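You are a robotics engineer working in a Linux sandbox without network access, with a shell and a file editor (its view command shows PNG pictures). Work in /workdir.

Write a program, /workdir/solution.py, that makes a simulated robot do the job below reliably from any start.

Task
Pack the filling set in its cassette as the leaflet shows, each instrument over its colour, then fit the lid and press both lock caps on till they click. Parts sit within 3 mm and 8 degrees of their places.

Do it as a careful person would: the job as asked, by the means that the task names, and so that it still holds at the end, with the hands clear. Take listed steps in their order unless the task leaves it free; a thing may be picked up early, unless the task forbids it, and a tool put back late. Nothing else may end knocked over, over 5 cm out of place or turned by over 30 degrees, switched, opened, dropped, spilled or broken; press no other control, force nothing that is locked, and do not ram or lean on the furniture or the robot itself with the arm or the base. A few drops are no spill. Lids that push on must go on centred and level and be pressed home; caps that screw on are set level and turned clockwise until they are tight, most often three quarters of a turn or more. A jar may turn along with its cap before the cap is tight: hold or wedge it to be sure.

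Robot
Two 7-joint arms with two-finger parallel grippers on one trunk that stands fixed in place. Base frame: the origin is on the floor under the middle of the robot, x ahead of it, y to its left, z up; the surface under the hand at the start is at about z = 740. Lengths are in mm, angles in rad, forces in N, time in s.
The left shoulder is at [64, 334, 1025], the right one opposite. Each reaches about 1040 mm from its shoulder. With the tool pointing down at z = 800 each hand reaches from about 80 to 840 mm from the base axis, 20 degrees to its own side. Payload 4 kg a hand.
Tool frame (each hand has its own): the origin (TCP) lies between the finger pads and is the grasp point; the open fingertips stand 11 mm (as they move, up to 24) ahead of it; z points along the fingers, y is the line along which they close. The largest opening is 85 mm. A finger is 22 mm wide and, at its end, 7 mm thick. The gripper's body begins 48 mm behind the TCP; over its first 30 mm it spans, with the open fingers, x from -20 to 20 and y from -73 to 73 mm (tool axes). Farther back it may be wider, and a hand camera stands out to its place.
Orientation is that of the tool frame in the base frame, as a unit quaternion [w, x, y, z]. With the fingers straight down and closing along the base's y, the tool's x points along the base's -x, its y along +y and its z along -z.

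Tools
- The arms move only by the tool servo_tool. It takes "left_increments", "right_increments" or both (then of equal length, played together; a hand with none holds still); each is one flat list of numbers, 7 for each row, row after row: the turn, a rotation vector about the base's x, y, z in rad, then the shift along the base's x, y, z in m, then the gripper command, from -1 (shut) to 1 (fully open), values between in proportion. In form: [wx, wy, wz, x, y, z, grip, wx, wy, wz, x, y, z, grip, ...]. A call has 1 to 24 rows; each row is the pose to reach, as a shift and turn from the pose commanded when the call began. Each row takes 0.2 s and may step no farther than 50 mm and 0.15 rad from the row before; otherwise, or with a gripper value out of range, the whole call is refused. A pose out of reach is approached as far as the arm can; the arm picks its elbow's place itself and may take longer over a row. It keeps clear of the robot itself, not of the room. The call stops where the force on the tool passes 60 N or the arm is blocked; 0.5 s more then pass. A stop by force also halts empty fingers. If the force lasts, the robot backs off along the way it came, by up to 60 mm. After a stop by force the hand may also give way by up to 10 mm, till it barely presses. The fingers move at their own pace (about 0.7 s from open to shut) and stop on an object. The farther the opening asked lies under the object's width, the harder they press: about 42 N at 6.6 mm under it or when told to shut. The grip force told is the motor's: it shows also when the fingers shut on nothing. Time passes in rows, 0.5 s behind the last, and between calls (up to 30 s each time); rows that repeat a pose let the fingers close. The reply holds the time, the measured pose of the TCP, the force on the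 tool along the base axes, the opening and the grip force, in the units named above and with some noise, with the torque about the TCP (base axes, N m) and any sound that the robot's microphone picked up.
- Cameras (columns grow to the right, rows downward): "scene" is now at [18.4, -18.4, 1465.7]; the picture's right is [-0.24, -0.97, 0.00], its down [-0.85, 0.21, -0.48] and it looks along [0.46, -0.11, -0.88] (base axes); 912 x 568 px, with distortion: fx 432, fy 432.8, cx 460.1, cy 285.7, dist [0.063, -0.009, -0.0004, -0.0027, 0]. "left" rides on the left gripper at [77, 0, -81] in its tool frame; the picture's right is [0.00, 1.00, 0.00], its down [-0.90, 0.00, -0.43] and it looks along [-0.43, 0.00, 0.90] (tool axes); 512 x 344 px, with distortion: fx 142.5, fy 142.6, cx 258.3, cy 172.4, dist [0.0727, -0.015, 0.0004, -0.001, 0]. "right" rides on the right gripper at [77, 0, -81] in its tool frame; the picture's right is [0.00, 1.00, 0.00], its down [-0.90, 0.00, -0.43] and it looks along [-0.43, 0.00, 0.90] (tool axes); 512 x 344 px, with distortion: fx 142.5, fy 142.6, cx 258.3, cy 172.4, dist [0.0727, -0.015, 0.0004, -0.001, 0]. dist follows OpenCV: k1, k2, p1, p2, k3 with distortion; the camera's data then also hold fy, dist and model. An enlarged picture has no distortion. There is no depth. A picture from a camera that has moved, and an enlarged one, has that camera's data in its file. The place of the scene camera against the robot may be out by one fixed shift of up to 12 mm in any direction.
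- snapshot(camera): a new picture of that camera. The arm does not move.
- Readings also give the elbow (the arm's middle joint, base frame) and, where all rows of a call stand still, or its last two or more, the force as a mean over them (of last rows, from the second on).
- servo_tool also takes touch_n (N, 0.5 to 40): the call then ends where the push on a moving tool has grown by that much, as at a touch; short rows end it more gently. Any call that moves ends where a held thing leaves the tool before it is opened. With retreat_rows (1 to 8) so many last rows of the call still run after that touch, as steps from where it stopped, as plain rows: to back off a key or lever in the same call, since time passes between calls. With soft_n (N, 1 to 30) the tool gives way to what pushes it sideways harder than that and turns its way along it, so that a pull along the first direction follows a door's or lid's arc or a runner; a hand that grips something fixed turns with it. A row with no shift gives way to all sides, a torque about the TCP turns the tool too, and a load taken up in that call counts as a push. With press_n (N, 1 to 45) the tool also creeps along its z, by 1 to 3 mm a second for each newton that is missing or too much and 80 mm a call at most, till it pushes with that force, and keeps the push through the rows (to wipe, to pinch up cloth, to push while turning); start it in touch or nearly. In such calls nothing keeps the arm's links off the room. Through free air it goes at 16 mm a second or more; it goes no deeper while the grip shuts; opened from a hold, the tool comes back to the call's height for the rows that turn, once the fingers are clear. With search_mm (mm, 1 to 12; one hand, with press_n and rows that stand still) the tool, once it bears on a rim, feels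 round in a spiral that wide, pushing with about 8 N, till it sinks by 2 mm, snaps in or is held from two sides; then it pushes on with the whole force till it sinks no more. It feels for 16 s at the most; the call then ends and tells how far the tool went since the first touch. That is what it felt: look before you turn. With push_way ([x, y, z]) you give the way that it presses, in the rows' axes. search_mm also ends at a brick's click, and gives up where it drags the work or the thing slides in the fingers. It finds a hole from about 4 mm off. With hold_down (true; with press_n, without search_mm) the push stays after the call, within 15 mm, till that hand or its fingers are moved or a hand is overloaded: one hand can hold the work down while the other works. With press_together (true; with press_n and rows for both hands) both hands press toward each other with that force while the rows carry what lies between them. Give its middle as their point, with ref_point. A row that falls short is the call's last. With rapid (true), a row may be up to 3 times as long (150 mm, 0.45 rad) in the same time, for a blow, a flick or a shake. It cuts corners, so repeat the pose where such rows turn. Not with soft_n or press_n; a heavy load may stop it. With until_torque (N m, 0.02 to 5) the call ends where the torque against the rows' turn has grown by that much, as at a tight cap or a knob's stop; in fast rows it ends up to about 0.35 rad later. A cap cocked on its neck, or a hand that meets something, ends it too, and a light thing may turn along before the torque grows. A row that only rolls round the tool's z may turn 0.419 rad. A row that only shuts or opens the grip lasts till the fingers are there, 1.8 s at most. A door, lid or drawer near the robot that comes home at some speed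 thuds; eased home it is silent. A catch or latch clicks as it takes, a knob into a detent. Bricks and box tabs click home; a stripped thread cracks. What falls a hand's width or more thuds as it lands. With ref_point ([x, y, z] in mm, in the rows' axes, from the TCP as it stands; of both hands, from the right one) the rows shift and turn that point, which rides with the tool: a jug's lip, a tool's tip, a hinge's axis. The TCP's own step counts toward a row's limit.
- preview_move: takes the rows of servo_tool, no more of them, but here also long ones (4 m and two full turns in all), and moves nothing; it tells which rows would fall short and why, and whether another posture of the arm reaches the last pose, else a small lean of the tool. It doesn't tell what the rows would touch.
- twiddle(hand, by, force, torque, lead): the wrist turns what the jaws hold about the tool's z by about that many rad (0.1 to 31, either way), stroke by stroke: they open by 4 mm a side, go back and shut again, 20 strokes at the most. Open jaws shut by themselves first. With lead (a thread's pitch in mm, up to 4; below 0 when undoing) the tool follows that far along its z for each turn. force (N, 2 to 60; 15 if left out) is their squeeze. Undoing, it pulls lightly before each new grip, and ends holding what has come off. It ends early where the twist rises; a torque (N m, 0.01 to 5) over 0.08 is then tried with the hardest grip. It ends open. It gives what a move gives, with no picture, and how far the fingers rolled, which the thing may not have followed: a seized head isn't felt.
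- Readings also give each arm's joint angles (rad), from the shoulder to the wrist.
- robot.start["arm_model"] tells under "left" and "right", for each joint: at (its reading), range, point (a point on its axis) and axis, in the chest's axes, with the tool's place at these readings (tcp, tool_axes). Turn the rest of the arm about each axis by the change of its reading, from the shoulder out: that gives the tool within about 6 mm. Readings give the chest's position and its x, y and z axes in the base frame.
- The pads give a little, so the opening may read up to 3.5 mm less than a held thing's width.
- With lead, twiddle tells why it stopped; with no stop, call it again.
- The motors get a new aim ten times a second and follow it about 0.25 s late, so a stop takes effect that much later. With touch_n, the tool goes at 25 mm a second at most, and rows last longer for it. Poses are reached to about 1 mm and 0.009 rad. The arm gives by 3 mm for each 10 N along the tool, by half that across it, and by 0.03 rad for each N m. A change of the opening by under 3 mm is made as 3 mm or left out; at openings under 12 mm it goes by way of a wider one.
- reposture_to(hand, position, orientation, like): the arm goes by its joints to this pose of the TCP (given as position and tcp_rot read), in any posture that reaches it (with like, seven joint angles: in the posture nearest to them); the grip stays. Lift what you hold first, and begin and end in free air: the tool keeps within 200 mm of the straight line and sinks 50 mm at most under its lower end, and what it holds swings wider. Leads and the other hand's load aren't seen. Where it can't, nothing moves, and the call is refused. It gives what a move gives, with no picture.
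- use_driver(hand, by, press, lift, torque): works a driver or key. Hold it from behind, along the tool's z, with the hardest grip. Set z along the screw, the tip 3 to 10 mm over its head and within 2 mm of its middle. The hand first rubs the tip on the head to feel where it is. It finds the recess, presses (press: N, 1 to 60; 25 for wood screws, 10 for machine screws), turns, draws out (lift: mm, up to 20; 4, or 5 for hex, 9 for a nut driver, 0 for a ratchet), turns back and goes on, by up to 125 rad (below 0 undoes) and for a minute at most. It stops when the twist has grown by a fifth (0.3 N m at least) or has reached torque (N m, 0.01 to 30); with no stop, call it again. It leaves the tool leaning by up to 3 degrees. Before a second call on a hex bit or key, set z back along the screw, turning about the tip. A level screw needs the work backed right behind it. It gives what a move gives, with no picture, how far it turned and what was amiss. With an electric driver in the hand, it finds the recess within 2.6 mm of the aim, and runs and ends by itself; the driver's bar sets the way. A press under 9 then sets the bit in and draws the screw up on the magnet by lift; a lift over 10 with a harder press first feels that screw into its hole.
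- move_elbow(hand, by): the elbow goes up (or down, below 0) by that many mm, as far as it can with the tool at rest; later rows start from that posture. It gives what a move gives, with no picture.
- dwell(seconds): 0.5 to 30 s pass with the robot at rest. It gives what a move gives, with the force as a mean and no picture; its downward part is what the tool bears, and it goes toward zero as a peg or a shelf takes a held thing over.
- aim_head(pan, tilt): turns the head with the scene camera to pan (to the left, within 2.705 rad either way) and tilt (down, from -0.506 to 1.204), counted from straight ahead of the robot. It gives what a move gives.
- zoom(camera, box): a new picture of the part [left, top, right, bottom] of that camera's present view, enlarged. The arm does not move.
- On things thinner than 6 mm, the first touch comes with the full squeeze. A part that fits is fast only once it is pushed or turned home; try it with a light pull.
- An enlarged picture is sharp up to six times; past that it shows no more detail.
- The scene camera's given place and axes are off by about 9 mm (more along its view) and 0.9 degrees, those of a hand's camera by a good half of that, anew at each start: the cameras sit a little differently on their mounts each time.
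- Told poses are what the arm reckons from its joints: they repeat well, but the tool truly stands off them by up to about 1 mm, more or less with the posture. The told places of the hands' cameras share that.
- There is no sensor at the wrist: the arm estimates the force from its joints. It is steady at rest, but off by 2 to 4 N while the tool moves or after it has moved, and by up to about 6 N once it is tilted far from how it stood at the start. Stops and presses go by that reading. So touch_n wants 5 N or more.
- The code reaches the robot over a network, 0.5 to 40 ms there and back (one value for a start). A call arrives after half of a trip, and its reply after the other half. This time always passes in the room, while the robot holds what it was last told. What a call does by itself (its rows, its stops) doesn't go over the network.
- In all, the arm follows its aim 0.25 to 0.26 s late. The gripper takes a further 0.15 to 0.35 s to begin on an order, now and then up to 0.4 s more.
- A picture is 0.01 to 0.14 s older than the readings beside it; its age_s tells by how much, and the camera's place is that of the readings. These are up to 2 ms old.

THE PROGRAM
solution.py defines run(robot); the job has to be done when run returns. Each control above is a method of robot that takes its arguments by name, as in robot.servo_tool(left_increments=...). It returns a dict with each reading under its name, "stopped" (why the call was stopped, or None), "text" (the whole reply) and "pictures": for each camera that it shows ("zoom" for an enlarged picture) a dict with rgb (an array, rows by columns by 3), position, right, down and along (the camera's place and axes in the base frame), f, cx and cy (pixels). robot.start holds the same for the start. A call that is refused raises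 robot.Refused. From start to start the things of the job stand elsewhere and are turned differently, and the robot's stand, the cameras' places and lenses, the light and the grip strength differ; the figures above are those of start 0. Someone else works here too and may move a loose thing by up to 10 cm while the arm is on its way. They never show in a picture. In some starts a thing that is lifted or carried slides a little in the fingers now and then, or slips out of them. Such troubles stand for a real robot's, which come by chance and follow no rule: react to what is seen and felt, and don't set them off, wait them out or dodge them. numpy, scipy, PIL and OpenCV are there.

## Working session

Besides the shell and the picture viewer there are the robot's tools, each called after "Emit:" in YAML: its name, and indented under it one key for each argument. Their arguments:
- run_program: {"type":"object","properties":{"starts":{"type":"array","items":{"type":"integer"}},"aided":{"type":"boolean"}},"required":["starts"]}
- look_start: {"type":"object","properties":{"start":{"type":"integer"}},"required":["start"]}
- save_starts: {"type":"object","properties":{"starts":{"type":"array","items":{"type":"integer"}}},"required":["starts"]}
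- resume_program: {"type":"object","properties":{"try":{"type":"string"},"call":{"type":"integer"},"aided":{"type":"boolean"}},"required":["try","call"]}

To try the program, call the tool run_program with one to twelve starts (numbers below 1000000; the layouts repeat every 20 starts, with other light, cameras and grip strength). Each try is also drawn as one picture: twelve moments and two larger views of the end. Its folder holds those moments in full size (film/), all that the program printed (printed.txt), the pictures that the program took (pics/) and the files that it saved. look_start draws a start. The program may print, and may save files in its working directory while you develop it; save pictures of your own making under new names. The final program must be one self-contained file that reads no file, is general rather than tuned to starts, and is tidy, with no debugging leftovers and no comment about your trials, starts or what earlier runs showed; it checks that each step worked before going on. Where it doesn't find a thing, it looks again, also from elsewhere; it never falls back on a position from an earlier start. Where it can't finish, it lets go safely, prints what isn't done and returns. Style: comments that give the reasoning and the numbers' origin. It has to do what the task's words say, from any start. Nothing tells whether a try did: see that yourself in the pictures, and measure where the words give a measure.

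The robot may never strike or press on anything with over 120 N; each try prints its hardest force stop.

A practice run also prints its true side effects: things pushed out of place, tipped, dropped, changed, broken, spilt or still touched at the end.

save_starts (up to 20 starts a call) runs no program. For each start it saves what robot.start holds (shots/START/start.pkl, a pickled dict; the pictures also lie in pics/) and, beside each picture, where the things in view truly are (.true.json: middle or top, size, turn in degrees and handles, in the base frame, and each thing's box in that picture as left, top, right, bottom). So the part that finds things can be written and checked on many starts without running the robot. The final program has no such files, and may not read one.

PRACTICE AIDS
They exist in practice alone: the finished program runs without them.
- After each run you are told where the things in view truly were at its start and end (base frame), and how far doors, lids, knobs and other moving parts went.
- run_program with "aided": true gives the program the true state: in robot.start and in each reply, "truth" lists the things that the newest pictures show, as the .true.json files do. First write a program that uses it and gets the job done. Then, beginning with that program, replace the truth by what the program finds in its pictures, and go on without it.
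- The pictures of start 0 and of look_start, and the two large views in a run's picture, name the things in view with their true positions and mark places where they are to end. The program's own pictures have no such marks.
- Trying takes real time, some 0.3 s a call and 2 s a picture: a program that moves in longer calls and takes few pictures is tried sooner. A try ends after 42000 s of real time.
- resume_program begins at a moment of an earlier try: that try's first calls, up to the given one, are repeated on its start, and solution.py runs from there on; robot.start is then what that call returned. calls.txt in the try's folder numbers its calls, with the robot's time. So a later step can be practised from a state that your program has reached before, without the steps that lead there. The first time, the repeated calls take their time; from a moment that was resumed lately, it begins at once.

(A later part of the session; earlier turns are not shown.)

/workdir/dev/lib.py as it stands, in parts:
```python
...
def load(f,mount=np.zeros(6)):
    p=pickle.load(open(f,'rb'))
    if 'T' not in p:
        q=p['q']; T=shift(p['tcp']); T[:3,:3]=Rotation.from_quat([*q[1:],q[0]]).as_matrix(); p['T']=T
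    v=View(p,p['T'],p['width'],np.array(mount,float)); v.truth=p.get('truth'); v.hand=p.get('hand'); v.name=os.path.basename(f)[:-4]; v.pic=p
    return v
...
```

Emit:
run_program:
  starts: [41,43,48,50,52,54,55,57,59]
  aided: true

```text
start 41: the program ran to its end; ended at 109 s after 79 calls; force stops 0; side effects: none; picture: runs/012_start41/film.png
truly, at the start (base frame, mm): small bur holder middle [320.0, 125.0, 762.0], turned 171.0 degrees; small steel pot middle [243.0, 4.0, 756.0], turned 150.0 degrees; indicator card middle [291.0, -100.0, 762.0], turned -90.0 degrees; notched rack middle [338.0, 20.0, 759.0], turned 0.0 degrees; notched rack middle [288.0, 20.0, 759.0], turned 0.0 degrees; red handled mirror middle [361.0, -291.0, 763.0], turned -90.0 degrees; orange handled probe middle [451.0, -290.0, 763.0], turned -90.0 degrees; yellow handled probe middle [540.0, -289.0, 763.0], turned -90.0 degrees; green handled excavator middle [316.0, -277.0, 763.0], turned -90.0 degrees; blue handled plugger middle [496.0, -277.0, 763.0], turned -90.0 degrees; purple handled burnisher middle [406.0, -277.0, 763.0], turned -90.0 degrees; slotted steel lid middle [470.0, 264.0, 760.0], turned -92.0 degrees; lock cap middle [287.0, 264.0, 757.0], turned -105.0 degrees; lock cap middle [281.0, 174.0, 757.0], turned 37.0 degrees; filling set cassette middle [474.0, -35.0, 771.0], turned -90.0 degrees; work board middle [416.0, -35.0, 751.0], turned -90.0 degrees
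truly, at the end (base frame, mm): small bur holder middle [320.0, 125.0, 762.0], turned 171.0 degrees; small steel pot middle [243.0, 4.0, 756.0], turned 150.0 degrees; indicator card middle [291.0, -100.0, 762.0], turned -90.0 degrees; notched rack middle [338.0, 20.0, 759.0], turned 0.0 degrees; notched rack middle [288.0, 20.0, 759.0], turned 0.0 degrees; red handled mirror middle [361.0, -291.0, 763.0], turned -90.0 degrees; orange handled probe middle [451.0, -290.0, 763.0], turned -90.0 degrees; yellow handled probe middle [540.0, -289.0, 763.0], turned -90.0 degrees; green handled excavator middle [316.0, -277.0, 763.0], turned -90.0 degrees; blue handled plugger middle [496.0, -277.0, 763.0], turned -90.0 degrees; purple handled burnisher middle [406.0, -277.0, 763.0], turned -90.0 degrees; slotted steel lid middle [470.0, 264.0, 760.0], turned -92.0 degrees; lock cap middle [287.0, 264.0, 757.0], turned -105.0 degrees; lock cap middle [281.0, 174.0, 757.0], turned 37.0 degrees; orange t-shirt middle [725.0, 370.0, 779.0], its own corners (two of the hem, then the upper outer ends) [[644.0, 375.0, 746.0], [720.0, 393.0, 745.0], [741.0, 272.0, 745.0], [664.0, 443.0, 747.0]], the middle of its top edge [817.0, 318.0, 746.0], 17% lying open; linen tub middle [716.0, 360.0, 782.0], turned -90.0 degrees

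start 43: the program ran to its end; ended at 96 s after 65 calls; force stops 0; side effects: none; picture: runs/012_start43/film.png
truly, at the start (base frame, mm): small bur holder middle [402.0, -169.0, 762.0], turned 95.0 degrees; small steel pot middle [308.0, -272.0, 762.0], turned 30.0 degrees; indicator card middle [341.0, -150.0, 762.0], turned -90.0 degrees; notched rack middle [388.0, -30.0, 759.0], turned 0.0 degrees; notched rack middle [348.0, 11.0, 759.0], turned -8.0 degrees; red handled mirror middle [411.0, -341.0, 763.0], turned -90.0 degrees; orange handled probe middle [501.0, -340.0, 763.0], turned -90.0 degrees; yellow handled probe middle [590.0, -339.0, 763.0], turned -90.0 degrees; green handled excavator middle [366.0, -327.0, 763.0], turned -90.0 degrees; blue handled plugger middle [546.0, -327.0, 763.0], turned -90.0 degrees; purple handled burnisher middle [456.0, -327.0, 763.0], turned -90.0 degrees; slotted steel lid middle [499.0, 153.0, 760.0], turned 0.0 degrees; lock cap middle [338.0, 185.0, 757.0], turned -90.0 degrees; lock cap middle [340.0, 144.0, 757.0], turned 26.0 degrees; filling set cassette middle [524.0, -85.0, 771.0], turned -90.0 degrees; work board middle [466.0, -85.0, 751.0], turned -90.0 degrees
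truly, at the end (base frame, mm): small bur holder middle [402.0, -169.0, 762.0], turned 95.0 degrees; small steel pot middle [308.0, -272.0, 762.0], turned 30.0 degrees; indicator card middle [341.0, -150.0, 762.0], turned -90.0 degrees; notched rack middle [388.0, -30.0, 759.0], turned 0.0 degrees; notched rack middle [348.0, 11.0, 759.0], turned -8.0 degrees; red handled mirror middle [411.0, -341.0, 763.0], turned -90.0 degrees; orange handled probe middle [501.0, -340.0, 763.0], turned -90.0 degrees; yellow handled probe middle [590.0, -339.0, 763.0], turned -90.0 degrees; green handled excavator middle [366.0, -327.0, 763.0], turned -90.0 degrees; blue handled plugger middle [546.0, -327.0, 763.0], turned -90.0 degrees; purple handled burnisher middle [456.0, -327.0, 763.0], turned -90.0 degrees; slotted steel lid middle [499.0, 153.0, 760.0], turned 0.0 degrees; lock cap middle [338.0, 185.0, 757.0], turned -90.0 degrees; lock cap middle [340.0, 144.0, 757.0], turned 26.0 degrees; orange t-shirt middle [775.0, 320.0, 779.0], its own corners (two of the hem, then the upper outer ends) [[694.0, 325.0, 746.0], [770.0, 343.0, 745.0], [791.0, 222.0, 745.0], [714.0, 393.0, 747.0]], the middle of its top edge [867.0, 268.0, 746.0], 17% lying open; linen tub middle [766.0, 310.0, 782.0], turned -90.0 degrees

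start 48: the program ran to its end; ended at 100 s after 69 calls; force stops 0; side effects: none; picture: runs/012_start48/film.png
truly, at the start (base frame, mm): small bur holder middle [375.0, -157.0, 762.0], turned -135.0 degrees; small steel pot middle [293.0, -153.0, 756.0], turned -33.0 degrees; indicator card middle [341.0, -150.0, 762.0], turned -90.0 degrees; notched rack middle [388.0, -30.0, 759.0], turned 0.0 degrees; notched rack middle [338.0, -30.0, 759.0], turned 0.0 degrees; red handled mirror middle [411.0, -341.0, 763.0], turned -90.0 degrees; orange handled probe middle [501.0, -340.0, 763.0], turned -90.0 degrees; yellow handled probe middle [590.0, -339.0, 763.0], turned -90.0 degrees; green handled excavator middle [366.0, -327.0, 763.0], turned -90.0 degrees; blue handled plugger middle [546.0, -327.0, 763.0], turned -90.0 degrees; purple handled burnisher middle [456.0, -327.0, 763.0], turned -90.0 degrees; slotted steel lid middle [499.0, 153.0, 760.0], turned 0.0 degrees; lock cap middle [341.0, 171.0, 757.0], turned 101.0 degrees; lock cap middle [351.0, 122.0, 757.0], turned -63.0 degrees; leaflet middle [751.0, -69.0, 873.0], turned -88.0 degrees; filling set cassette middle [524.0, -85.0, 771.0], turned -90.0 degrees
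truly, at the end (base frame, mm): small bur holder middle [375.0, -157.0, 762.0], turned -135.0 degrees; small steel pot middle [293.0, -153.0, 756.0], turned -33.0 degrees; indicator card middle [341.0, -150.0, 762.0], turned -90.0 degrees; notched rack middle [388.0, -30.0, 759.0], turned 0.0 degrees; notched rack middle [338.0, -30.0, 759.0], turned 0.0 degrees; red handled mirror middle [411.0, -341.0, 763.0], turned -90.0 degrees; orange handled probe middle [501.0, -340.0, 763.0], turned -90.0 degrees; yellow handled probe middle [590.0, -339.0, 763.0], turned -90.0 degrees; green handled excavator middle [366.0, -327.0, 763.0], turned -90.0 degrees; blue handled plugger middle [546.0, -327.0, 763.0], turned -90.0 degrees; purple handled burnisher middle [456.0, -327.0, 763.0], turned -90.0 degrees; slotted steel lid middle [499.0, 153.0, 760.0], turned 0.0 degrees; lock cap middle [341.0, 171.0, 757.0], turned 101.0 degrees; lock cap middle [351.0, 122.0, 757.0], turned -63.0 degrees; orange t-shirt middle [775.0, 320.0, 779.0], its own corners (two of the hem, then the upper outer ends) [[694.0, 325.0, 746.0], [770.0, 343.0, 745.0], [791.0, 222.0, 745.0], [714.0, 393.0, 747.0]], the middle of its top edge [867.0, 268.0, 746.0], 17% lying open; linen tub middle [766.0, 310.0, 782.0], turned -90.0 degrees

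start 50: the program ran to its end; ended at 107 s after 74 calls; force stops 0; side effects: none; picture: runs/012_start50/film.png
truly, at the start (base frame, mm): small bur holder middle [341.0, -100.0, 762.0], turned -90.0 degrees; small steel pot middle [226.0, -160.0, 751.0], turned -91.0 degrees; indicator card middle [291.0, -100.0, 762.0], turned -90.0 degrees; notched rack middle [338.0, 20.0, 759.0], turned 0.0 degrees; notched rack middle [288.0, 20.0, 759.0], turned 0.0 degrees; red handled mirror middle [361.0, -291.0, 763.0], turned -90.0 degrees; orange handled probe middle [451.0, -290.0, 763.0], turned -90.0 degrees; yellow handled probe middle [540.0, -289.0, 763.0], turned -90.0 degrees; green handled excavator middle [316.0, -277.0, 763.0], turned -90.0 degrees; blue handled plugger middle [496.0, -277.0, 763.0], turned -90.0 degrees; purple handled burnisher middle [406.0, -277.0, 763.0], turned -90.0 degrees; slotted steel lid middle [449.0, 203.0, 760.0], turned 0.0 degrees; lock cap middle [288.0, 235.0, 757.0], turned -90.0 degrees; lock cap middle [288.0, 165.0, 757.0], turned -90.0 degrees; filling set cassette middle [474.0, -35.0, 771.0], turned -90.0 degrees; work board middle [416.0, -35.0, 751.0], turned -90.0 degrees
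truly, at the end (base frame, mm): small bur holder middle [341.0, -100.0, 762.0], turned -90.0 degrees; small steel pot middle [226.0, -160.0, 751.0], turned -91.0 degrees; indicator card middle [291.0, -100.0, 762.0], turned -90.0 degrees; notched rack middle [338.0, 20.0, 759.0], turned 0.0 degrees; notched rack middle [288.0, 20.0, 759.0], turned 0.0 degrees; red handled mirror middle [361.0, -291.0, 763.0], turned -90.0 degrees; orange handled probe middle [451.0, -290.0, 763.0], turned -90.0 degrees; yellow handled probe middle [540.0, -289.0, 763.0], turned -90.0 degrees; green handled excavator middle [316.0, -277.0, 763.0], turned -90.0 degrees; blue handled plugger middle [496.0, -277.0, 763.0], turned -90.0 degrees; purple handled burnisher middle [406.0, -277.0, 763.0], turned -90.0 degrees; slotted steel lid middle [449.0, 203.0, 760.0], turned 0.0 degrees; lock cap middle [288.0, 235.0, 757.0], turned -90.0 degrees; lock cap middle [288.0, 165.0, 757.0], turned -90.0 degrees; orange t-shirt middle [725.0, 370.0, 779.0], its own corners (two of the hem, then the upper outer ends) [[644.0, 375.0, 746.0], [720.0, 393.0, 745.0], [741.0, 272.0, 745.0], [664.0, 443.0, 747.0]], the middle of its top edge [817.0, 318.0, 746.0], 17% lying open; linen tub middle [716.0, 360.0, 782.0], turned -90.0 degrees

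start 52: the program crashed; ended at 113 s after 76 calls; force stops 0; side effects: none; picture: runs/012_start52/film.png
truly, at the start (base frame, mm): small bur holder middle [341.0, -100.0, 762.0], turned -90.0 degrees; small steel pot middle [265.0, -195.0, 762.0], turned 45.0 degrees; indicator card middle [291.0, -100.0, 762.0], turned -90.0 degrees; notched rack middle [338.0, 20.0, 759.0], turned 0.0 degrees; notched rack middle [288.0, 20.0, 759.0], turned 0.0 degrees; red handled mirror middle [361.0, -291.0, 763.0], turned -90.0 degrees; orange handled probe middle [451.0, -290.0, 763.0], turned -90.0 degrees; yellow handled probe middle [540.0, -289.0, 763.0], turned -90.0 degrees; green handled excavator middle [316.0, -277.0, 763.0], turned -90.0 degrees; blue handled plugger middle [496.0, -277.0, 763.0], turned -90.0 degrees; purple handled burnisher middle [406.0, -277.0, 763.0], turned -90.0 degrees; slotted steel lid middle [449.0, 203.0, 760.0], turned 0.0 degrees; lock cap middle [288.0, 235.0, 757.0], turned -90.0 degrees; lock cap middle [299.0, 144.0, 757.0], turned -95.0 degrees; leaflet middle [697.0, -33.0, 873.0], turned -91.0 degrees; filling set cassette middle [474.0, -35.0, 771.0], turned -90.0 degrees
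truly, at the end (base frame, mm): small bur holder middle [341.0, -100.0, 762.0], turned -90.0 degrees; small steel pot middle [265.0, -195.0, 762.0], turned 45.0 degrees; indicator card middle [291.0, -100.0, 762.0], turned -90.0 degrees; notched rack middle [338.0, 20.0, 759.0], turned 0.0 degrees; notched rack middle [288.0, 20.0, 759.0], turned 0.0 degrees; red handled mirror middle [361.0, -291.0, 763.0], turned -90.0 degrees; orange handled probe middle [451.0, -290.0, 763.0], turned -90.0 degrees; yellow handled probe middle [540.0, -289.0, 763.0], turned -90.0 degrees; green handled excavator middle [316.0, -277.0, 763.0], turned -90.0 degrees; blue handled plugger middle [496.0, -277.0, 763.0], turned -90.0 degrees; purple handled burnisher middle [406.0, -277.0, 763.0], turned -90.0 degrees; slotted steel lid middle [449.0, 203.0, 760.0], turned 0.0 degrees; lock cap middle [288.0, 235.0, 757.0], turned -90.0 degrees; lock cap middle [299.0, 144.0, 757.0], turned -95.0 degrees; filling set cassette middle [474.0, -35.0, 771.0], turned -90.0 degrees; work board middle [416.0, -35.0, 751.0], turned -90.0 degrees
Traceback (most recent call last):
  File "solution.py", line 1243, in run
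    j = Job(_Robot(robot)); j.work()
                            ~~~~~~^^
  File "solution.py", line 1240, in _w
    def _w(self): self.survey()
                  ~~~~~~~~~~~^^
  File "solution.py", line 1212, in g
    r = f(*a, **k); after(r, *a, **k); return r
  File "solution.py", line 1001, in survey
    self.calibrate(self.use(arm))
    ~~~~~~~~~~~~~~^^^^^^^^^^^^^^^
  File "solution.py", line 1212, in g
    r = f(*a, **k); after(r, *a, **k); return r
  File "solution.py", line 974, in calibrate
    raise Unfinished(f"the {arm.side} hand's camera can't make out the cassette")
<run_path>.Unfinished: the right hand's camera can't make out the cassette

start 54: the program ran to its end; ended at 105 s after 71 calls; force stops 0; side effects: none; picture: runs/012_start54/film.png
truly, at the start (base frame, mm): small bur holder middle [425.0, -53.0, 762.0], turned -5.0 degrees; small steel pot middle [317.0, -135.0, 751.0], turned 82.0 degrees; indicator card middle [391.0, -50.0, 762.0], turned -90.0 degrees; notched rack middle [438.0, 70.0, 759.0], turned 0.0 degrees; notched rack middle [388.0, 70.0, 759.0], turned 0.0 degrees; red handled mirror middle [461.0, -241.0, 763.0], turned -90.0 degrees; orange handled probe middle [551.0, -240.0, 763.0], turned -90.0 degrees; yellow handled probe middle [640.0, -239.0, 763.0], turned -90.0 degrees; green handled excavator middle [416.0, -227.0, 763.0], turned -90.0 degrees; blue handled plugger middle [596.0, -227.0, 763.0], turned -90.0 degrees; purple handled burnisher middle [506.0, -227.0, 763.0], turned -90.0 degrees; slotted steel lid middle [549.0, 253.0, 760.0], turned 0.0 degrees; lock cap middle [405.0, 268.0, 757.0], turned 89.0 degrees; lock cap middle [392.0, 183.0, 757.0], turned 47.0 degrees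; filling set cassette middle [574.0, 15.0, 771.0], turned -90.0 degrees; work board middle [516.0, 15.0, 751.0], turned -90.0 degrees
truly, at the end (base frame, mm): small bur holder middle [425.0, -53.0, 762.0], turned -5.0 degrees; small steel pot middle [317.0, -135.0, 751.0], turned 82.0 degrees; indicator card middle [391.0, -50.0, 762.0], turned -90.0 degrees; notched rack middle [438.0, 70.0, 759.0], turned 0.0 degrees; notched rack middle [388.0, 70.0, 759.0], turned 0.0 degrees; red handled mirror middle [461.0, -241.0, 763.0], turned -90.0 degrees; orange handled probe middle [551.0, -240.0, 763.0], turned -90.0 degrees; yellow handled probe middle [640.0, -239.0, 763.0], turned -90.0 degrees; green handled excavator middle [416.0, -227.0, 763.0], turned -90.0 degrees; blue handled plugger middle [596.0, -227.0, 763.0], turned -90.0 degrees; purple handled burnisher middle [506.0, -227.0, 763.0], turned -90.0 degrees; slotted steel lid middle [549.0, 253.0, 760.0], turned 0.0 degrees; lock cap middle [405.0, 268.0, 757.0], turned 89.0 degrees; lock cap middle [392.0, 183.0, 757.0], turned 47.0 degrees; filling set cassette middle [574.0, 15.0, 771.0], turned -90.0 degrees; work board middle [516.0, 15.0, 751.0], turned -90.0 degrees

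start 55: the program ran to its end; ended at 95 s after 59 calls; force stops 0; side effects: none; picture: runs/012_start55/film.png
truly, at the start (base frame, mm): small bur holder middle [341.0, -150.0, 762.0], turned -90.0 degrees; small steel pot middle [243.0, -229.0, 756.0], turned 119.0 degrees; indicator card middle [291.0, -150.0, 762.0], turned -90.0 degrees; notched rack middle [338.0, -30.0, 759.0], turned 0.0 degrees; notched rack middle [292.0, -1.0, 759.0], turned 173.0 degrees; red handled mirror middle [361.0, -341.0, 763.0], turned -90.0 degrees; orange handled probe middle [451.0, -340.0, 763.0], turned -90.0 degrees; yellow handled probe middle [540.0, -339.0, 763.0], turned -90.0 degrees; green handled excavator middle [316.0, -327.0, 763.0], turned -90.0 degrees; blue handled plugger middle [496.0, -327.0, 763.0], turned -90.0 degrees; purple handled burnisher middle [406.0, -327.0, 763.0], turned -90.0 degrees; slotted steel lid middle [449.0, 153.0, 760.0], turned 0.0 degrees; lock cap middle [302.0, 215.0, 757.0], turned 93.0 degrees; lock cap middle [295.0, 138.0, 757.0], turned 23.0 degrees; filling set cassette middle [474.0, -85.0, 771.0], turned -90.0 degrees; work board middle [416.0, -85.0, 751.0], turned -90.0 degrees
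truly, at the end (base frame, mm): small bur holder middle [341.0, -150.0, 762.0], turned -90.0 degrees; small steel pot middle [243.0, -229.0, 756.0], turned 119.0 degrees; indicator card middle [291.0, -150.0, 762.0], turned -90.0 degrees; notched rack middle [338.0, -30.0, 759.0], turned 0.0 degrees; notched rack middle [292.0, -1.0, 759.0], turned 173.0 degrees; red handled mirror middle [361.0, -341.0, 763.0], turned -90.0 degrees; orange handled probe middle [451.0, -340.0, 763.0], turned -90.0 degrees; yellow handled probe middle [540.0, -339.0, 763.0], turned -90.0 degrees; green handled excavator middle [316.0, -327.0, 763.0], turned -90.0 degrees; blue handled plugger middle [496.0, -327.0, 763.0], turned -90.0 degrees; purple handled burnisher middle [406.0, -327.0, 763.0], turned -90.0 degrees; slotted steel lid middle [449.0, 153.0, 760.0], turned 0.0 degrees; lock cap middle [302.0, 215.0, 757.0], turned 93.0 degrees; lock cap middle [295.0, 138.0, 757.0], turned 23.0 degrees; orange t-shirt middle [725.0, 320.0, 779.0], its own corners (two of the hem, then the upper outer ends) [[644.0, 325.0, 746.0], [720.0, 343.0, 745.0], [741.0, 222.0, 745.0], [664.0, 393.0, 747.0]], the middle of its top edge [817.0, 268.0, 746.0], 17% lying open; linen tub middle [716.0, 310.0, 782.0], turned -90.0 degrees

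start 57: the program ran to its end; ended at 107 s after 77 calls; force stops 0; side effects: none; picture: runs/012_start57/film.png
truly, at the start (base frame, mm): small bur holder middle [444.0, -139.0, 762.0], turned 11.0 degrees; small steel pot middle [325.0, 10.0, 751.0], turned 87.0 degrees; indicator card middle [391.0, -100.0, 762.0], turned -90.0 degrees; notched rack middle [438.0, 20.0, 759.0], turned 0.0 degrees; notched rack middle [388.0, 20.0, 759.0], turned 0.0 degrees; red handled mirror middle [461.0, -291.0, 763.0], turned -90.0 degrees; orange handled probe middle [551.0, -290.0, 763.0], turned -90.0 degrees; yellow handled probe middle [640.0, -289.0, 763.0], turned -90.0 degrees; green handled excavator middle [416.0, -277.0, 763.0], turned -90.0 degrees; blue handled plugger middle [596.0, -277.0, 763.0], turned -90.0 degrees; purple handled burnisher middle [506.0, -277.0, 763.0], turned -90.0 degrees; slotted steel lid middle [549.0, 203.0, 760.0], turned 0.0 degrees; lock cap middle [401.0, 248.0, 757.0], turned -26.0 degrees; lock cap middle [402.0, 149.0, 757.0], turned 36.0 degrees; work board middle [516.0, -35.0, 751.0], turned -90.0 degrees; filling set cassette middle [574.0, -35.0, 771.0], turned -90.0 degrees
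truly, at the end (base frame, mm): small bur holder middle [444.0, -139.0, 762.0], turned 11.0 degrees; small steel pot middle [325.0, 10.0, 751.0], turned 87.0 degrees; indicator card middle [391.0, -100.0, 762.0], turned -90.0 degrees; notched rack middle [438.0, 20.0, 759.0], turned 0.0 degrees; notched rack middle [388.0, 20.0, 759.0], turned 0.0 degrees; red handled mirror middle [461.0, -291.0, 763.0], turned -90.0 degrees; orange handled probe middle [551.0, -290.0, 763.0], turned -90.0 degrees; yellow handled probe middle [640.0, -289.0, 763.0], turned -90.0 degrees; green handled excavator middle [416.0, -277.0, 763.0], turned -90.0 degrees; blue handled plugger middle [596.0, -277.0, 763.0], turned -90.0 degrees; purple handled burnisher middle [506.0, -277.0, 763.0], turned -90.0 degrees; slotted steel lid middle [549.0, 203.0, 760.0], turned 0.0 degrees; lock cap middle [401.0, 248.0, 757.0], turned -26.0 degrees; lock cap middle [402.0, 149.0, 757.0], turned 36.0 degrees; filling set cassette middle [574.0, -35.0, 771.0], turned -90.0 degrees; work board middle [516.0, -35.0, 751.0], turned -90.0 degrees

start 59: the program ran to its end; ended at 101 s after 71 calls; force stops 0; side effects: none; picture: runs/012_start59/film.png
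truly, at the start (base frame, mm): small bur holder middle [541.0, -100.0, 762.0], turned -90.0 degrees; small steel pot middle [653.0, -189.0, 762.0], turned 66.0 degrees; indicator card middle [491.0, -100.0, 762.0], turned -90.0 degrees; notched rack middle [538.0, 20.0, 759.0], turned 0.0 degrees; notched rack middle [488.0, 20.0, 759.0], turned 0.0 degrees; red handled mirror middle [561.0, -291.0, 763.0], turned -90.0 degrees; orange handled probe middle [651.0, -290.0, 763.0], turned -90.0 degrees; yellow handled probe middle [740.0, -290.0, 763.0], turned -90.0 degrees; green handled excavator middle [516.0, -277.0, 763.0], turned -90.0 degrees; blue handled plugger middle [696.0, -277.0, 763.0], turned -90.0 degrees; purple handled burnisher middle [606.0, -277.0, 763.0], turned -90.0 degrees; slotted steel lid middle [646.0, 226.0, 760.0], turned 179.0 degrees; lock cap middle [490.0, 257.0, 757.0], turned -130.0 degrees; lock cap middle [479.0, 184.0, 757.0], turned -136.0 degrees; work board middle [616.0, -35.0, 751.0], turned -90.0 degrees; filling set cassette middle [674.0, -35.0, 771.0], turned -90.0 degrees
truly, at the end (base frame, mm): small bur holder middle [541.0, -100.0, 762.0], turned -90.0 degrees; small steel pot middle [653.0, -189.0, 762.0], turned 66.0 degrees; indicator card middle [491.0, -100.0, 762.0], turned -90.0 degrees; notched rack middle [538.0, 20.0, 759.0], turned 0.0 degrees; notched rack middle [488.0, 20.0, 759.0], turned 0.0 degrees; red handled mirror middle [561.0, -291.0, 763.0], turned -90.0 degrees; orange handled probe middle [651.0, -290.0, 763.0], turned -90.0 degrees; yellow handled probe middle [740.0, -290.0, 763.0], turned -90.0 degrees; green handled excavator middle [516.0, -277.0, 763.0], turned -90.0 degrees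; blue handled plugger middle [696.0, -277.0, 763.0], turned -90.0 degrees; purple handled burnisher middle [606.0, -277.0, 763.0], turned -90.0 degrees; slotted steel lid middle [646.0, 226.0, 760.0], turned 179.0 degrees; lock cap middle [490.0, 257.0, 757.0], turned -130.0 degrees; lock cap middle [479.0, 184.0, 757.0], turned -136.0 degrees; filling set cassette middle [674.0, -35.0, 771.0], turned -90.0 degrees; work board middle [616.0, -35.0, 751.0], turned -90.0 degrees
```

```bash
cd /workdir && for d in runs/012_*; do echo $d; grep -v -e inspect -e survey $d/log.txt | cut -c1-170; done; wc -l solution.py
```

```text
runs/012_start41
[  22   31.4]    feel -4.55 off [0.34 0.13] lag 1.56 F [-1.1, 1.1, 3.1] w 0.0
[  33   48.0] cal left [-5.02 -1.17  3.91 -0.36  0.01  0.24] [0.19 0.22 0.17] 0.03
[  61   82.4]    feel -5.05 off [ 0.04 -0.17] lag 2.97 F [-1.1, -1.4, 7.8] w 0.0
[  71   97.5] cal right [-4.05 12.69 -0.27  0.27  0.76 -0.12] [-0.3   0.33 -0.33] -0.01
runs/012_start43
[  17   27.2]    feel 4.20 off [ 0.11 -0.23] lag 2.23 F [1.3, -0.1, 1.8] w 0.0
[  26   41.0] cal left [ 0.24  3.75  0.23  0.4  -0.5  -0.36] [-0.03 -0.36  0.17] -0.05
[  48   70.6]    feel 4.20 off [ 0.2  -0.13] lag 2.32 F [-0.7, 1.4, 4.4] w 0.0
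[  57   84.4] cal right [ 4.7  -4.5   2.47  0.28 -0.15  0.02] [-0.28  0.01  0.17] -0.06
runs/012_start48
[  18   28.4]    feel 3.46 off [ 0.33 -0.48] lag 1.5 F [0.4, -0.4, 2.0] w 0.0
[  27   42.1] cal left [ 3.38 -1.56 -3.18 -0.03  0.75 -0.04] [ 0.   -0.01  0.27] -0.01
[  51   73.0]    feel 2.96 off [ 0.53 -0.08] lag 2.97 F [-1.2, 0.3, 5.8] w 0.0
[  61   88.1] cal right [ 0.31 -2.19 -5.13 -0.16  0.25 -0.33] [-1.73  0.23 -0.23] 0.02
runs/012_start50
[  20   29.8]    feel -1.04 off [0.22 0.1 ] lag 2.88 F [-1.7, 2.1, 5.7] w 0.0
[  31   46.7] cal left [-4.07  2.73  1.76 -0.16 -0.05  0.22] [ 0.73  0.19 -0.23] 0.22
[  55   78.2]    feel -0.54 off [0.52 0.2 ] lag 1.5 F [-0.1, 0.3, 4.6] w 0.0
[  66   95.6] cal right [-3.28  1.93 -0.94  0.02 -0.34 -0.14] [-0.56 -0.46  0.27] -0.11
runs/012_start52
[  26   34.5]    feel -11.05 off [-0.03 -0.08] lag 2.9 F [-2.5, 2.7, 5.8] w 0.0
[  37   50.9] cal left [-1.38 -3.29 12.71  0.31 -0.17  0.16] [-1.16  0.23  0.07] -0.06
[  47   71.8]    ! servo_tool None ['right hand out of reach, approached as far as the arm can: row 10 (row 10: joint 1 at its end (1 is at the shoulder); short by 7.0 mm
[  47   71.8]    MOVE FAILED [ 0.46 -6.58  1.75] [ 0.04 -0.11 -0.96] [3.061, -1.176, 1.648, 1.733, 1.192, 1.438, -0.997]
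[  49   73.3]    ! servo_tool None ['right hand out of reach, approached as far as the arm can: row 1 (row 1: joint 1 at its end (1 is at the shoulder); short by 30.0 mm 
[  49   73.3]    MOVE FAILED [ 1.46 -5.88 29.55] [ 0.04 -0.11 -0.96] [3.065, -1.171, 1.676, 1.733, 1.19, 1.414, -0.991]
[  50   74.2]    ! servo_tool None ['right hand out of reach, approached as far as the arm can: row 1 (row 1: joint 1 at its end (1 is at the shoulder); short by 6.0 mm a
[  50   74.2]    feel 53.45 off [ 2.06 -5.49] lag 1.9 F [-0.7, -1.5, 0.5] w 0.0
[  51   75.5]    MOVE FAILED [ 1.56 -5.78  2.6 ] [ 0.47 -0.33 -0.96] [3.049, -1.096, 1.581, 1.67, 1.105, 1.508, -0.948]
[  52   76.4]    ! servo_tool None ['right hand out of reach, approached as far as the arm can: row 2 (row 2: joint 1 at its end (1 is at the shoulder); short by 11.0 mm 
[  52   76.4]    MOVE FAILED [  25.97 -104.98  -40.17] [  0.15  -1.1  100.94] [3.058, -1.073, 1.604, 1.665, 1.086, 1.484, -1.082]
[  58   83.2]    ! servo_tool None ['right hand out of reach, approached as far as the arm can: row 9 (row 9: joint 1 at its end (1 is at the shoulder); short by 8.0 mm a
[  58   83.2]    MOVE FAILED [-2.38 -5.11  4.03] [-0.13  0.19 -7.37] [3.063, -1.052, 1.592, 1.447, 1.051, 1.618, -0.262]
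[  64   98.9]    ! servo_tool None ['right hand out of reach, approached as far as the arm can: row 13 (row 13: joint 1 at its end (1 is at the shoulder); short by 8.0 mm
[  65   99.7]    ! servo_tool None ['right hand out of reach, approached as far as the arm can: row 1 (row 1: joint 1 at its end (1 is at the shoulder); short by 5.0 mm a
[  65   99.7]    MOVE FAILED [  37.97 -105.81    1.43] [  0.14  -0.97 121.  ] [3.058, -0.922, 1.607, 1.489, 0.925, 1.576, -0.576]
[  71  106.7]    ! servo_tool None ['right hand out of reach, approached as far as the arm can: row 9 (row 9: joint 1 at its end (1 is at the shoulder); short by 8.0 mm a
[  71  106.7]    MOVE FAILED [-2.98 -5.91  4.23] [ 0.43 -0.4  -6.96] [3.06, -0.998, 1.557, 1.388, 1.012, 1.672, -0.22]
runs/012_start54
[  19   29.3]    feel 2.81 off [ 0.54 -0.51] lag 2.89 F [-1.8, 0.7, 5.5] w 0.0
[  30   46.4] cal left [ 0.4   0.24 -1.99 -0.27 -0.01  0.66] [-1.21  0.35 -0.03] -0.08
[  53   77.7]    feel 3.21 off [0.06 0.7 ] lag 1.2 F [0.9, -0.7, 1.6] w 0.0
[  63   92.9] cal right [-2.6   0.29 -2.65 -0.19  0.43  0.47] [-1.65  2.07  0.37] 0.01
runs/012_start55
[  13   26.1]    feel 11.97 off [ 0.09 -0.16] lag 2.1 F [-1.3, 1.3, 2.3] w 0.0
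[  24   43.0] cal left [ 6.54 -0.09 -8.38  0.46 -0.17 -0.03] [-0.4   0.38  0.37] -0.01
[  42   69.3]    feel 11.77 off [ 0.29 -0.46] lag 1.84 F [-1.2, -1.8, 3.5] w 0.0
[  51   83.0] cal right [-0.18  1.83 -1.12  0.06 -0.21 -0.1 ] [-0.09 -0.72  0.17] -0.0
runs/012_start57
[  22   31.5]    feel -4.00 off [ 0.23 -0.24] lag 1.94 F [-0.6, 0.2, 3.4] w 0.0
[  32   46.7] cal left [-2.71 -1.59  0.93 -0.49  0.4  -0.27] [ 0.33  0.36 -0.23] 0.09
[  59   80.5]    feel -3.70 off [0.13 0.46] lag 2.27 F [-1.0, -0.1, 4.8] w 0.0
[  69   96.0] cal right [ 3.41  1.51 -2.68  0.15  0.06  0.47] [-0.08 -0.12  0.07] 0.03
runs/012_start59
[  21   31.0]    feel -1.15 off [ 0.23 -0.  ] lag 2.81 F [-2.9, -0.1, 5.8] w 0.0
[  30   44.6] cal left [ 1.54 -3.18  1.83  0.37 -0.25  0.74] [-0.49 -0.15 -0.13] 0.01
[  54   76.2]    feel -0.65 off [ 0.33 -0.  ] lag 1.4 F [-0.9, 2.5, 1.6] w 0.0
[  63   89.8] cal right [-0.41 -0.81  6.83 -0.23 -0.19  0.28] [-0.02  1.11  0.37] -0.12
1243 solution.py
```

```bash
cd /workdir && wc -l src/*; sed -n 1,12p runs/012_start52/calls.txt | cut -c1-200; python - <<'E'
import pickle,numpy as np
for s in range(20):
    d=pickle.load(open(f'/workdir/shots/{s}/start.pkl','rb'))
    print(s,*[f"{h[0]} {np.round(d[h+'_position']).astype(int)} j{np.round(d[h+'_joint angles'],1)} e{np.round(d[h+'_elbow']).astype(int)}" for h in('left','right')])
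print(d['arm_model']['right']['range'])
E
```

```text
  204 src/1_geometry.py
  152 src/2_parts.py
  282 src/3_vision.py
  174 src/4_arm.py
   98 src/5_plan.py
  269 src/6_job.py
 1179 total
1 0.1 s zoom
2 9.4 s servo_tool
3 10.3 s servo_tool
4 15.6 s servo_tool
5 16.7 s servo_tool
6 19.6 s servo_tool
7 20.8 s servo_tool
8 21.5 s servo_tool
9 22.2 s servo_tool
10 23.1 s servo_tool
11 23.8 s servo_tool
12 24.5 s servo_tool
0 l [ 376    6 1018] j[ 0.7  0.4 -0.1  1.5  0.   1.3  2.3] e[ 175  231 1417] r [ 511 -364 1021] j[ 0.5  0.5  0.9  1.5 -0.4  1.4 -2.7] e[ 230 -239 1399]
1 l [ 524  141 1018] j[ 0.1  0.5 -0.5  1.3  0.2  1.4  2.6] e[ 270  315 1389] r [ 476 -263 1042] j[-0.6  0.6 -1.4  1.5  0.6  1.5  2.4] e[ 250 -481 1369]
2 l [ 519  163 1008] j[-0.   0.5 -0.6  1.4  0.3  1.3  2.6] e[ 267  338 1391] r [ 422 -184 1082] j[-0.4  0.3 -1.   1.5  0.3  1.5  2.5] e[ 183 -387 1423]
3 l [ 539   71 1097] j[ 0.3  0.6 -0.4  0.9  0.2  1.7  2.5] e[ 286  256 1372] r [ 483 -318 1035] j[-0.7  0.6 -1.2  1.5  0.5  1.4  2.6] e[ 217 -481 1385]
4 l [459  23 989] j[ 0.6  0.5 -0.   1.4  0.   1.3  2.5] e[ 227  213 1393] r [ 517 -454 1036] j[ 0.3  0.5  1.   1.4 -0.4  1.4 -2.5] e[ 267 -267 1386]
5 l [ 443  125 1063] j[ 0.1  0.4 -0.5  1.4  0.2  1.4  2.5] e[ 202  321 1421] r [ 421 -186 1084] j[-0.2  0.3 -0.8  1.5  0.2  1.4  2.6] e[ 162 -362 1432]
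6 l [ 438  139 1076] j[ 0.1  0.3 -0.5  1.4  0.2  1.4  2.5] e[ 187  323 1426] r [ 468 -278 1048] j[-0.7  0.6 -1.4  1.5  0.6  1.5  2.4] e[ 237 -492 1371]
7 l [ 454   71 1056] j[ 0.4  0.4 -0.3  1.3  0.1  1.4  2.5] e[ 217  272 1411] r [ 448 -308 1090] j[-0.8  0.5 -1.5  1.5  0.5  1.6  2.5] e[ 193 -493 1389]
8 l [ 376   11 1018] j[ 0.9  0.4  0.1  1.5 -0.   1.3  2.4] e[ 159  220 1419] r [ 428 -336 1058] j[ 2.1 -0.7  1.4  1.7  0.7  1.6  2.4] e[ 202 -554 1352]
9 l [ 538   75 1032] j[ 0.3  0.6 -0.4  1.1  0.3  1.5  2.5] e[ 295  273 1369] r [ 461 -289 1094] j[-0.7  0.5 -1.4  1.4  0.5  1.6  2.5] e[ 204 -471 1394]
10 l [ 437  143 1050] j[-0.1  0.4 -0.8  1.5  0.3  1.4  2.4] e[ 209  351 1418] r [ 446 -311 1039] j[-0.8  0.7 -1.6  1.6  0.7  1.5  2.4] e[ 221 -531 1358]
11 l [ 538   81 1018] j[ 0.2  0.6 -0.5  1.1  0.3  1.4  2.5] e[ 296  278 1369] r [ 471 -272 1012] j[-0.6  0.6 -1.3  1.6  0.6  1.4  2.4] e[ 240 -478 1376]
12 l [531 115 991] j[ 0.1  0.6 -0.6  1.3  0.3  1.3  2.5] e[ 298  313 1371] r [ 469 -274 1094] j[-0.7  0.6 -1.4  1.4  0.6  1.6  2.4] e[ 232 -478 1379]
13 l [ 458   48 1007] j[ 0.4  0.5 -0.3  1.4  0.2  1.3  2.4] e[ 240  260 1399] r [ 465 -282 1077] j[-0.7  0.6 -1.4  1.5  0.5  1.6  2.5] e[ 218 -477 1386]
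14 l [ 496  221 1027] j[-0.2  0.4 -0.6  1.5  0.2  1.3  2.7] e[ 225  363 1410] r [ 490 -235 1043] j[-0.5  0.6 -1.1  1.4  0.5  1.5  2.5] e[ 250 -435 1385]
15 l [ 543   26 1084] j[ 0.4  0.7 -0.4  0.8  0.2  1.7  2.5] e[ 306  228 1351] r [ 469 -418 1029] j[ 0.4  0.3  0.9  1.6 -0.3  1.3 -2.6] e[ 198 -276 1419]
16 l [499 216 989] j[-0.2  0.5 -0.7  1.5  0.3  1.2  2.6] e[ 248  378 1398] r [ 507 -196 1030] j[-0.2  0.5 -0.9  1.4  0.4  1.4  2.5] e[ 261 -386 1390]
17 l [ 527  132 1028] j[ 0.   0.6 -0.7  1.2  0.4  1.4  2.5] e[ 290  334 1377] r [ 480 -256 1072] j[-0.6  0.6 -1.4  1.4  0.6  1.6  2.4] e[ 248 -469 1375]
18 l [ 445  116 1077] j[ 0.2  0.3 -0.4  1.4  0.1  1.5  2.5] e[ 195  303 1422] r [ 463 -285 1088] j[-0.7  0.5 -1.4  1.4  0.5  1.6  2.5] e[ 210 -473 1391]
19 l [ 530  121 1015] j[ 0.1  0.6 -0.6  1.3  0.3  1.4  2.5] e[ 287  313 1379] r [ 485 -245 1064] j[-0.5  0.5 -1.2  1.4  0.5  1.5  2.5] e[ 236 -437 1392]
[[-3.05433, 3.05433], [-2.19911, 2.19911], [-3.05433, 3.05433], [0.03491, 2.53073], [-3.05433, 3.05433], [-2.04204, 2.04204], [-3.05433, 3.05433]]
```

```bash
cd /workdir && sed -n 36,50p runs/012_start52/calls.txt | tr '\n' ';'; ls runs/012_start52 runs/012_start52/pics | head -60 | tr '\n' ' '; python - <<'E'
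import pickle,numpy as np
d=pickle.load(open(f'/workdir/shots/12/start.pkl','rb'))
print(d['text']); print(d['arm_model']['right'])
E
```

```text
36 50.9 s move_elbow;37 50.9 s zoom;38 60.9 s servo_tool;39 60.9 s zoom;40 62.3 s servo_tool;41 62.3 s zoom;42 63.8 s servo_tool;43 63.8 s zoom;44 65.2 s servo_tool;45 65.2 s zoom;46 68.7 s servo_tool;47 71.8 s servo_tool;48 72.6 s move_elbow;49 73.3 s servo_tool;50 74.2 s servo_tool;runs/012_start52: 001_survey.pkl 002_calibrate.pkl 003_calibrate.pkl 004_calibrate.pkl 005_calibrate.pkl 006_inspect.pkl 007_inspect.pkl 008_inspect.pkl 009_inspect.pkl 010_calibrate.pkl 011_calibrate.pkl 012_calibrate.pkl 013_calibrate.pkl 014_calibrate.pkl 015_calibrate.pkl 016_calibrate.pkl 017_calibrate.pkl calls.txt film film.png log.txt pics printed.txt solution.py  runs/012_start52/pics: 000_left.json 000_left.png 000_right.json 000_right.png 000_scene.json 000_scene.png 001_zoom.json 001_zoom.png 036_zoom.json 036_zoom.png 038_zoom.json 038_zoom.png 041_zoom.json 041_zoom.png 044_zoom.json 044_zoom.png 047_zoom.json 047_zoom.png 049_zoom.json 049_zoom.png 051_zoom.json 051_zoom.png 053_zoom.json 053_zoom.png 064_zoom.json 064_zoom.png 068_zoom.json 068_zoom.png 071_zoom.json 071_zoom.png 075_zoom.json 075_zoom.png 080_zoom.json clock: 0.0
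left_position: [531.3, 114.6, 991.0]
left_tcp_rot: [0.0, -0.001, 1.0, 0.0]
left_wrist_force: [0.0, 0.0, 0.0]
left_moment: [0.0, 0.0, 0.0]
left_width: 85.1
left_grip_force: 0.0
left_joint angles: [0.098, 0.613, -0.597, 1.292, 0.339, 1.337, 2.454]
left_elbow: [298.0, 312.9, 1371.1]
right_position: [469.3, -274.3, 1094.0]
right_tcp_rot: [-0.001, 0.001, 1.0, 0.0]
right_wrist_force: [0.0, 0.0, 0.0]
right_moment: [0.0, 0.0, 0.0]
right_width: 85.1
right_grip_force: 0.0
right_joint angles: [-0.665, 0.585, -1.428, 1.398, 0.578, 1.639, 2.447]
right_elbow: [231.8, -478.0, 1378.9]
chest position: [-0.1, 0.1, 1024.8]
chest axes: [[1.0, 0.0004, 0.0], [-0.0004, 1.0, 0.0], [0.0, 0.0, 1.0]]
{'at': [-0.66497, 0.58399, -1.42768, 1.39818, 0.57805, 1.63799, 2.4473], 'range': [[-3.05433, 3.05433], [-2.19911, 2.19911], [-3.05433, 3.05433], [0.03491, 2.53073], [-3.05433, 3.05433], [-2.04204, 2.04204], [-3.05433, 3.05433]], 'point': [[60.0, -330.0, -128.4], [56.7, -334.2, 0.0], [144.0, -410.8, 175.5], [231.7, -478.4, 354.5], [388.3, -341.8, 371.7], [469.6, -274.3, 378.7], [469.3, -274.2, 211.2]], 'axis': [[0.0, 0.0, 1.0], [0.6171, 0.7869, 0.0], [-0.4338, 0.3402, -0.8343], [-0.5618, 0.6218, 0.5457], [-0.7685, -0.6365, -0.0659], [-0.6379, 0.7701, 0.0006], [0.0014, 0.0004, 1.0]], 'slides': [False, False, False, False, False, False, False], 'tcp': [469.1, -274.2, 69.2], 'tool_axes': [[-1.0, 0.0025, 0.0014], [0.0025, 1.0, -0.0004], [-0.0014, -0.0004, -1.0]]}
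```

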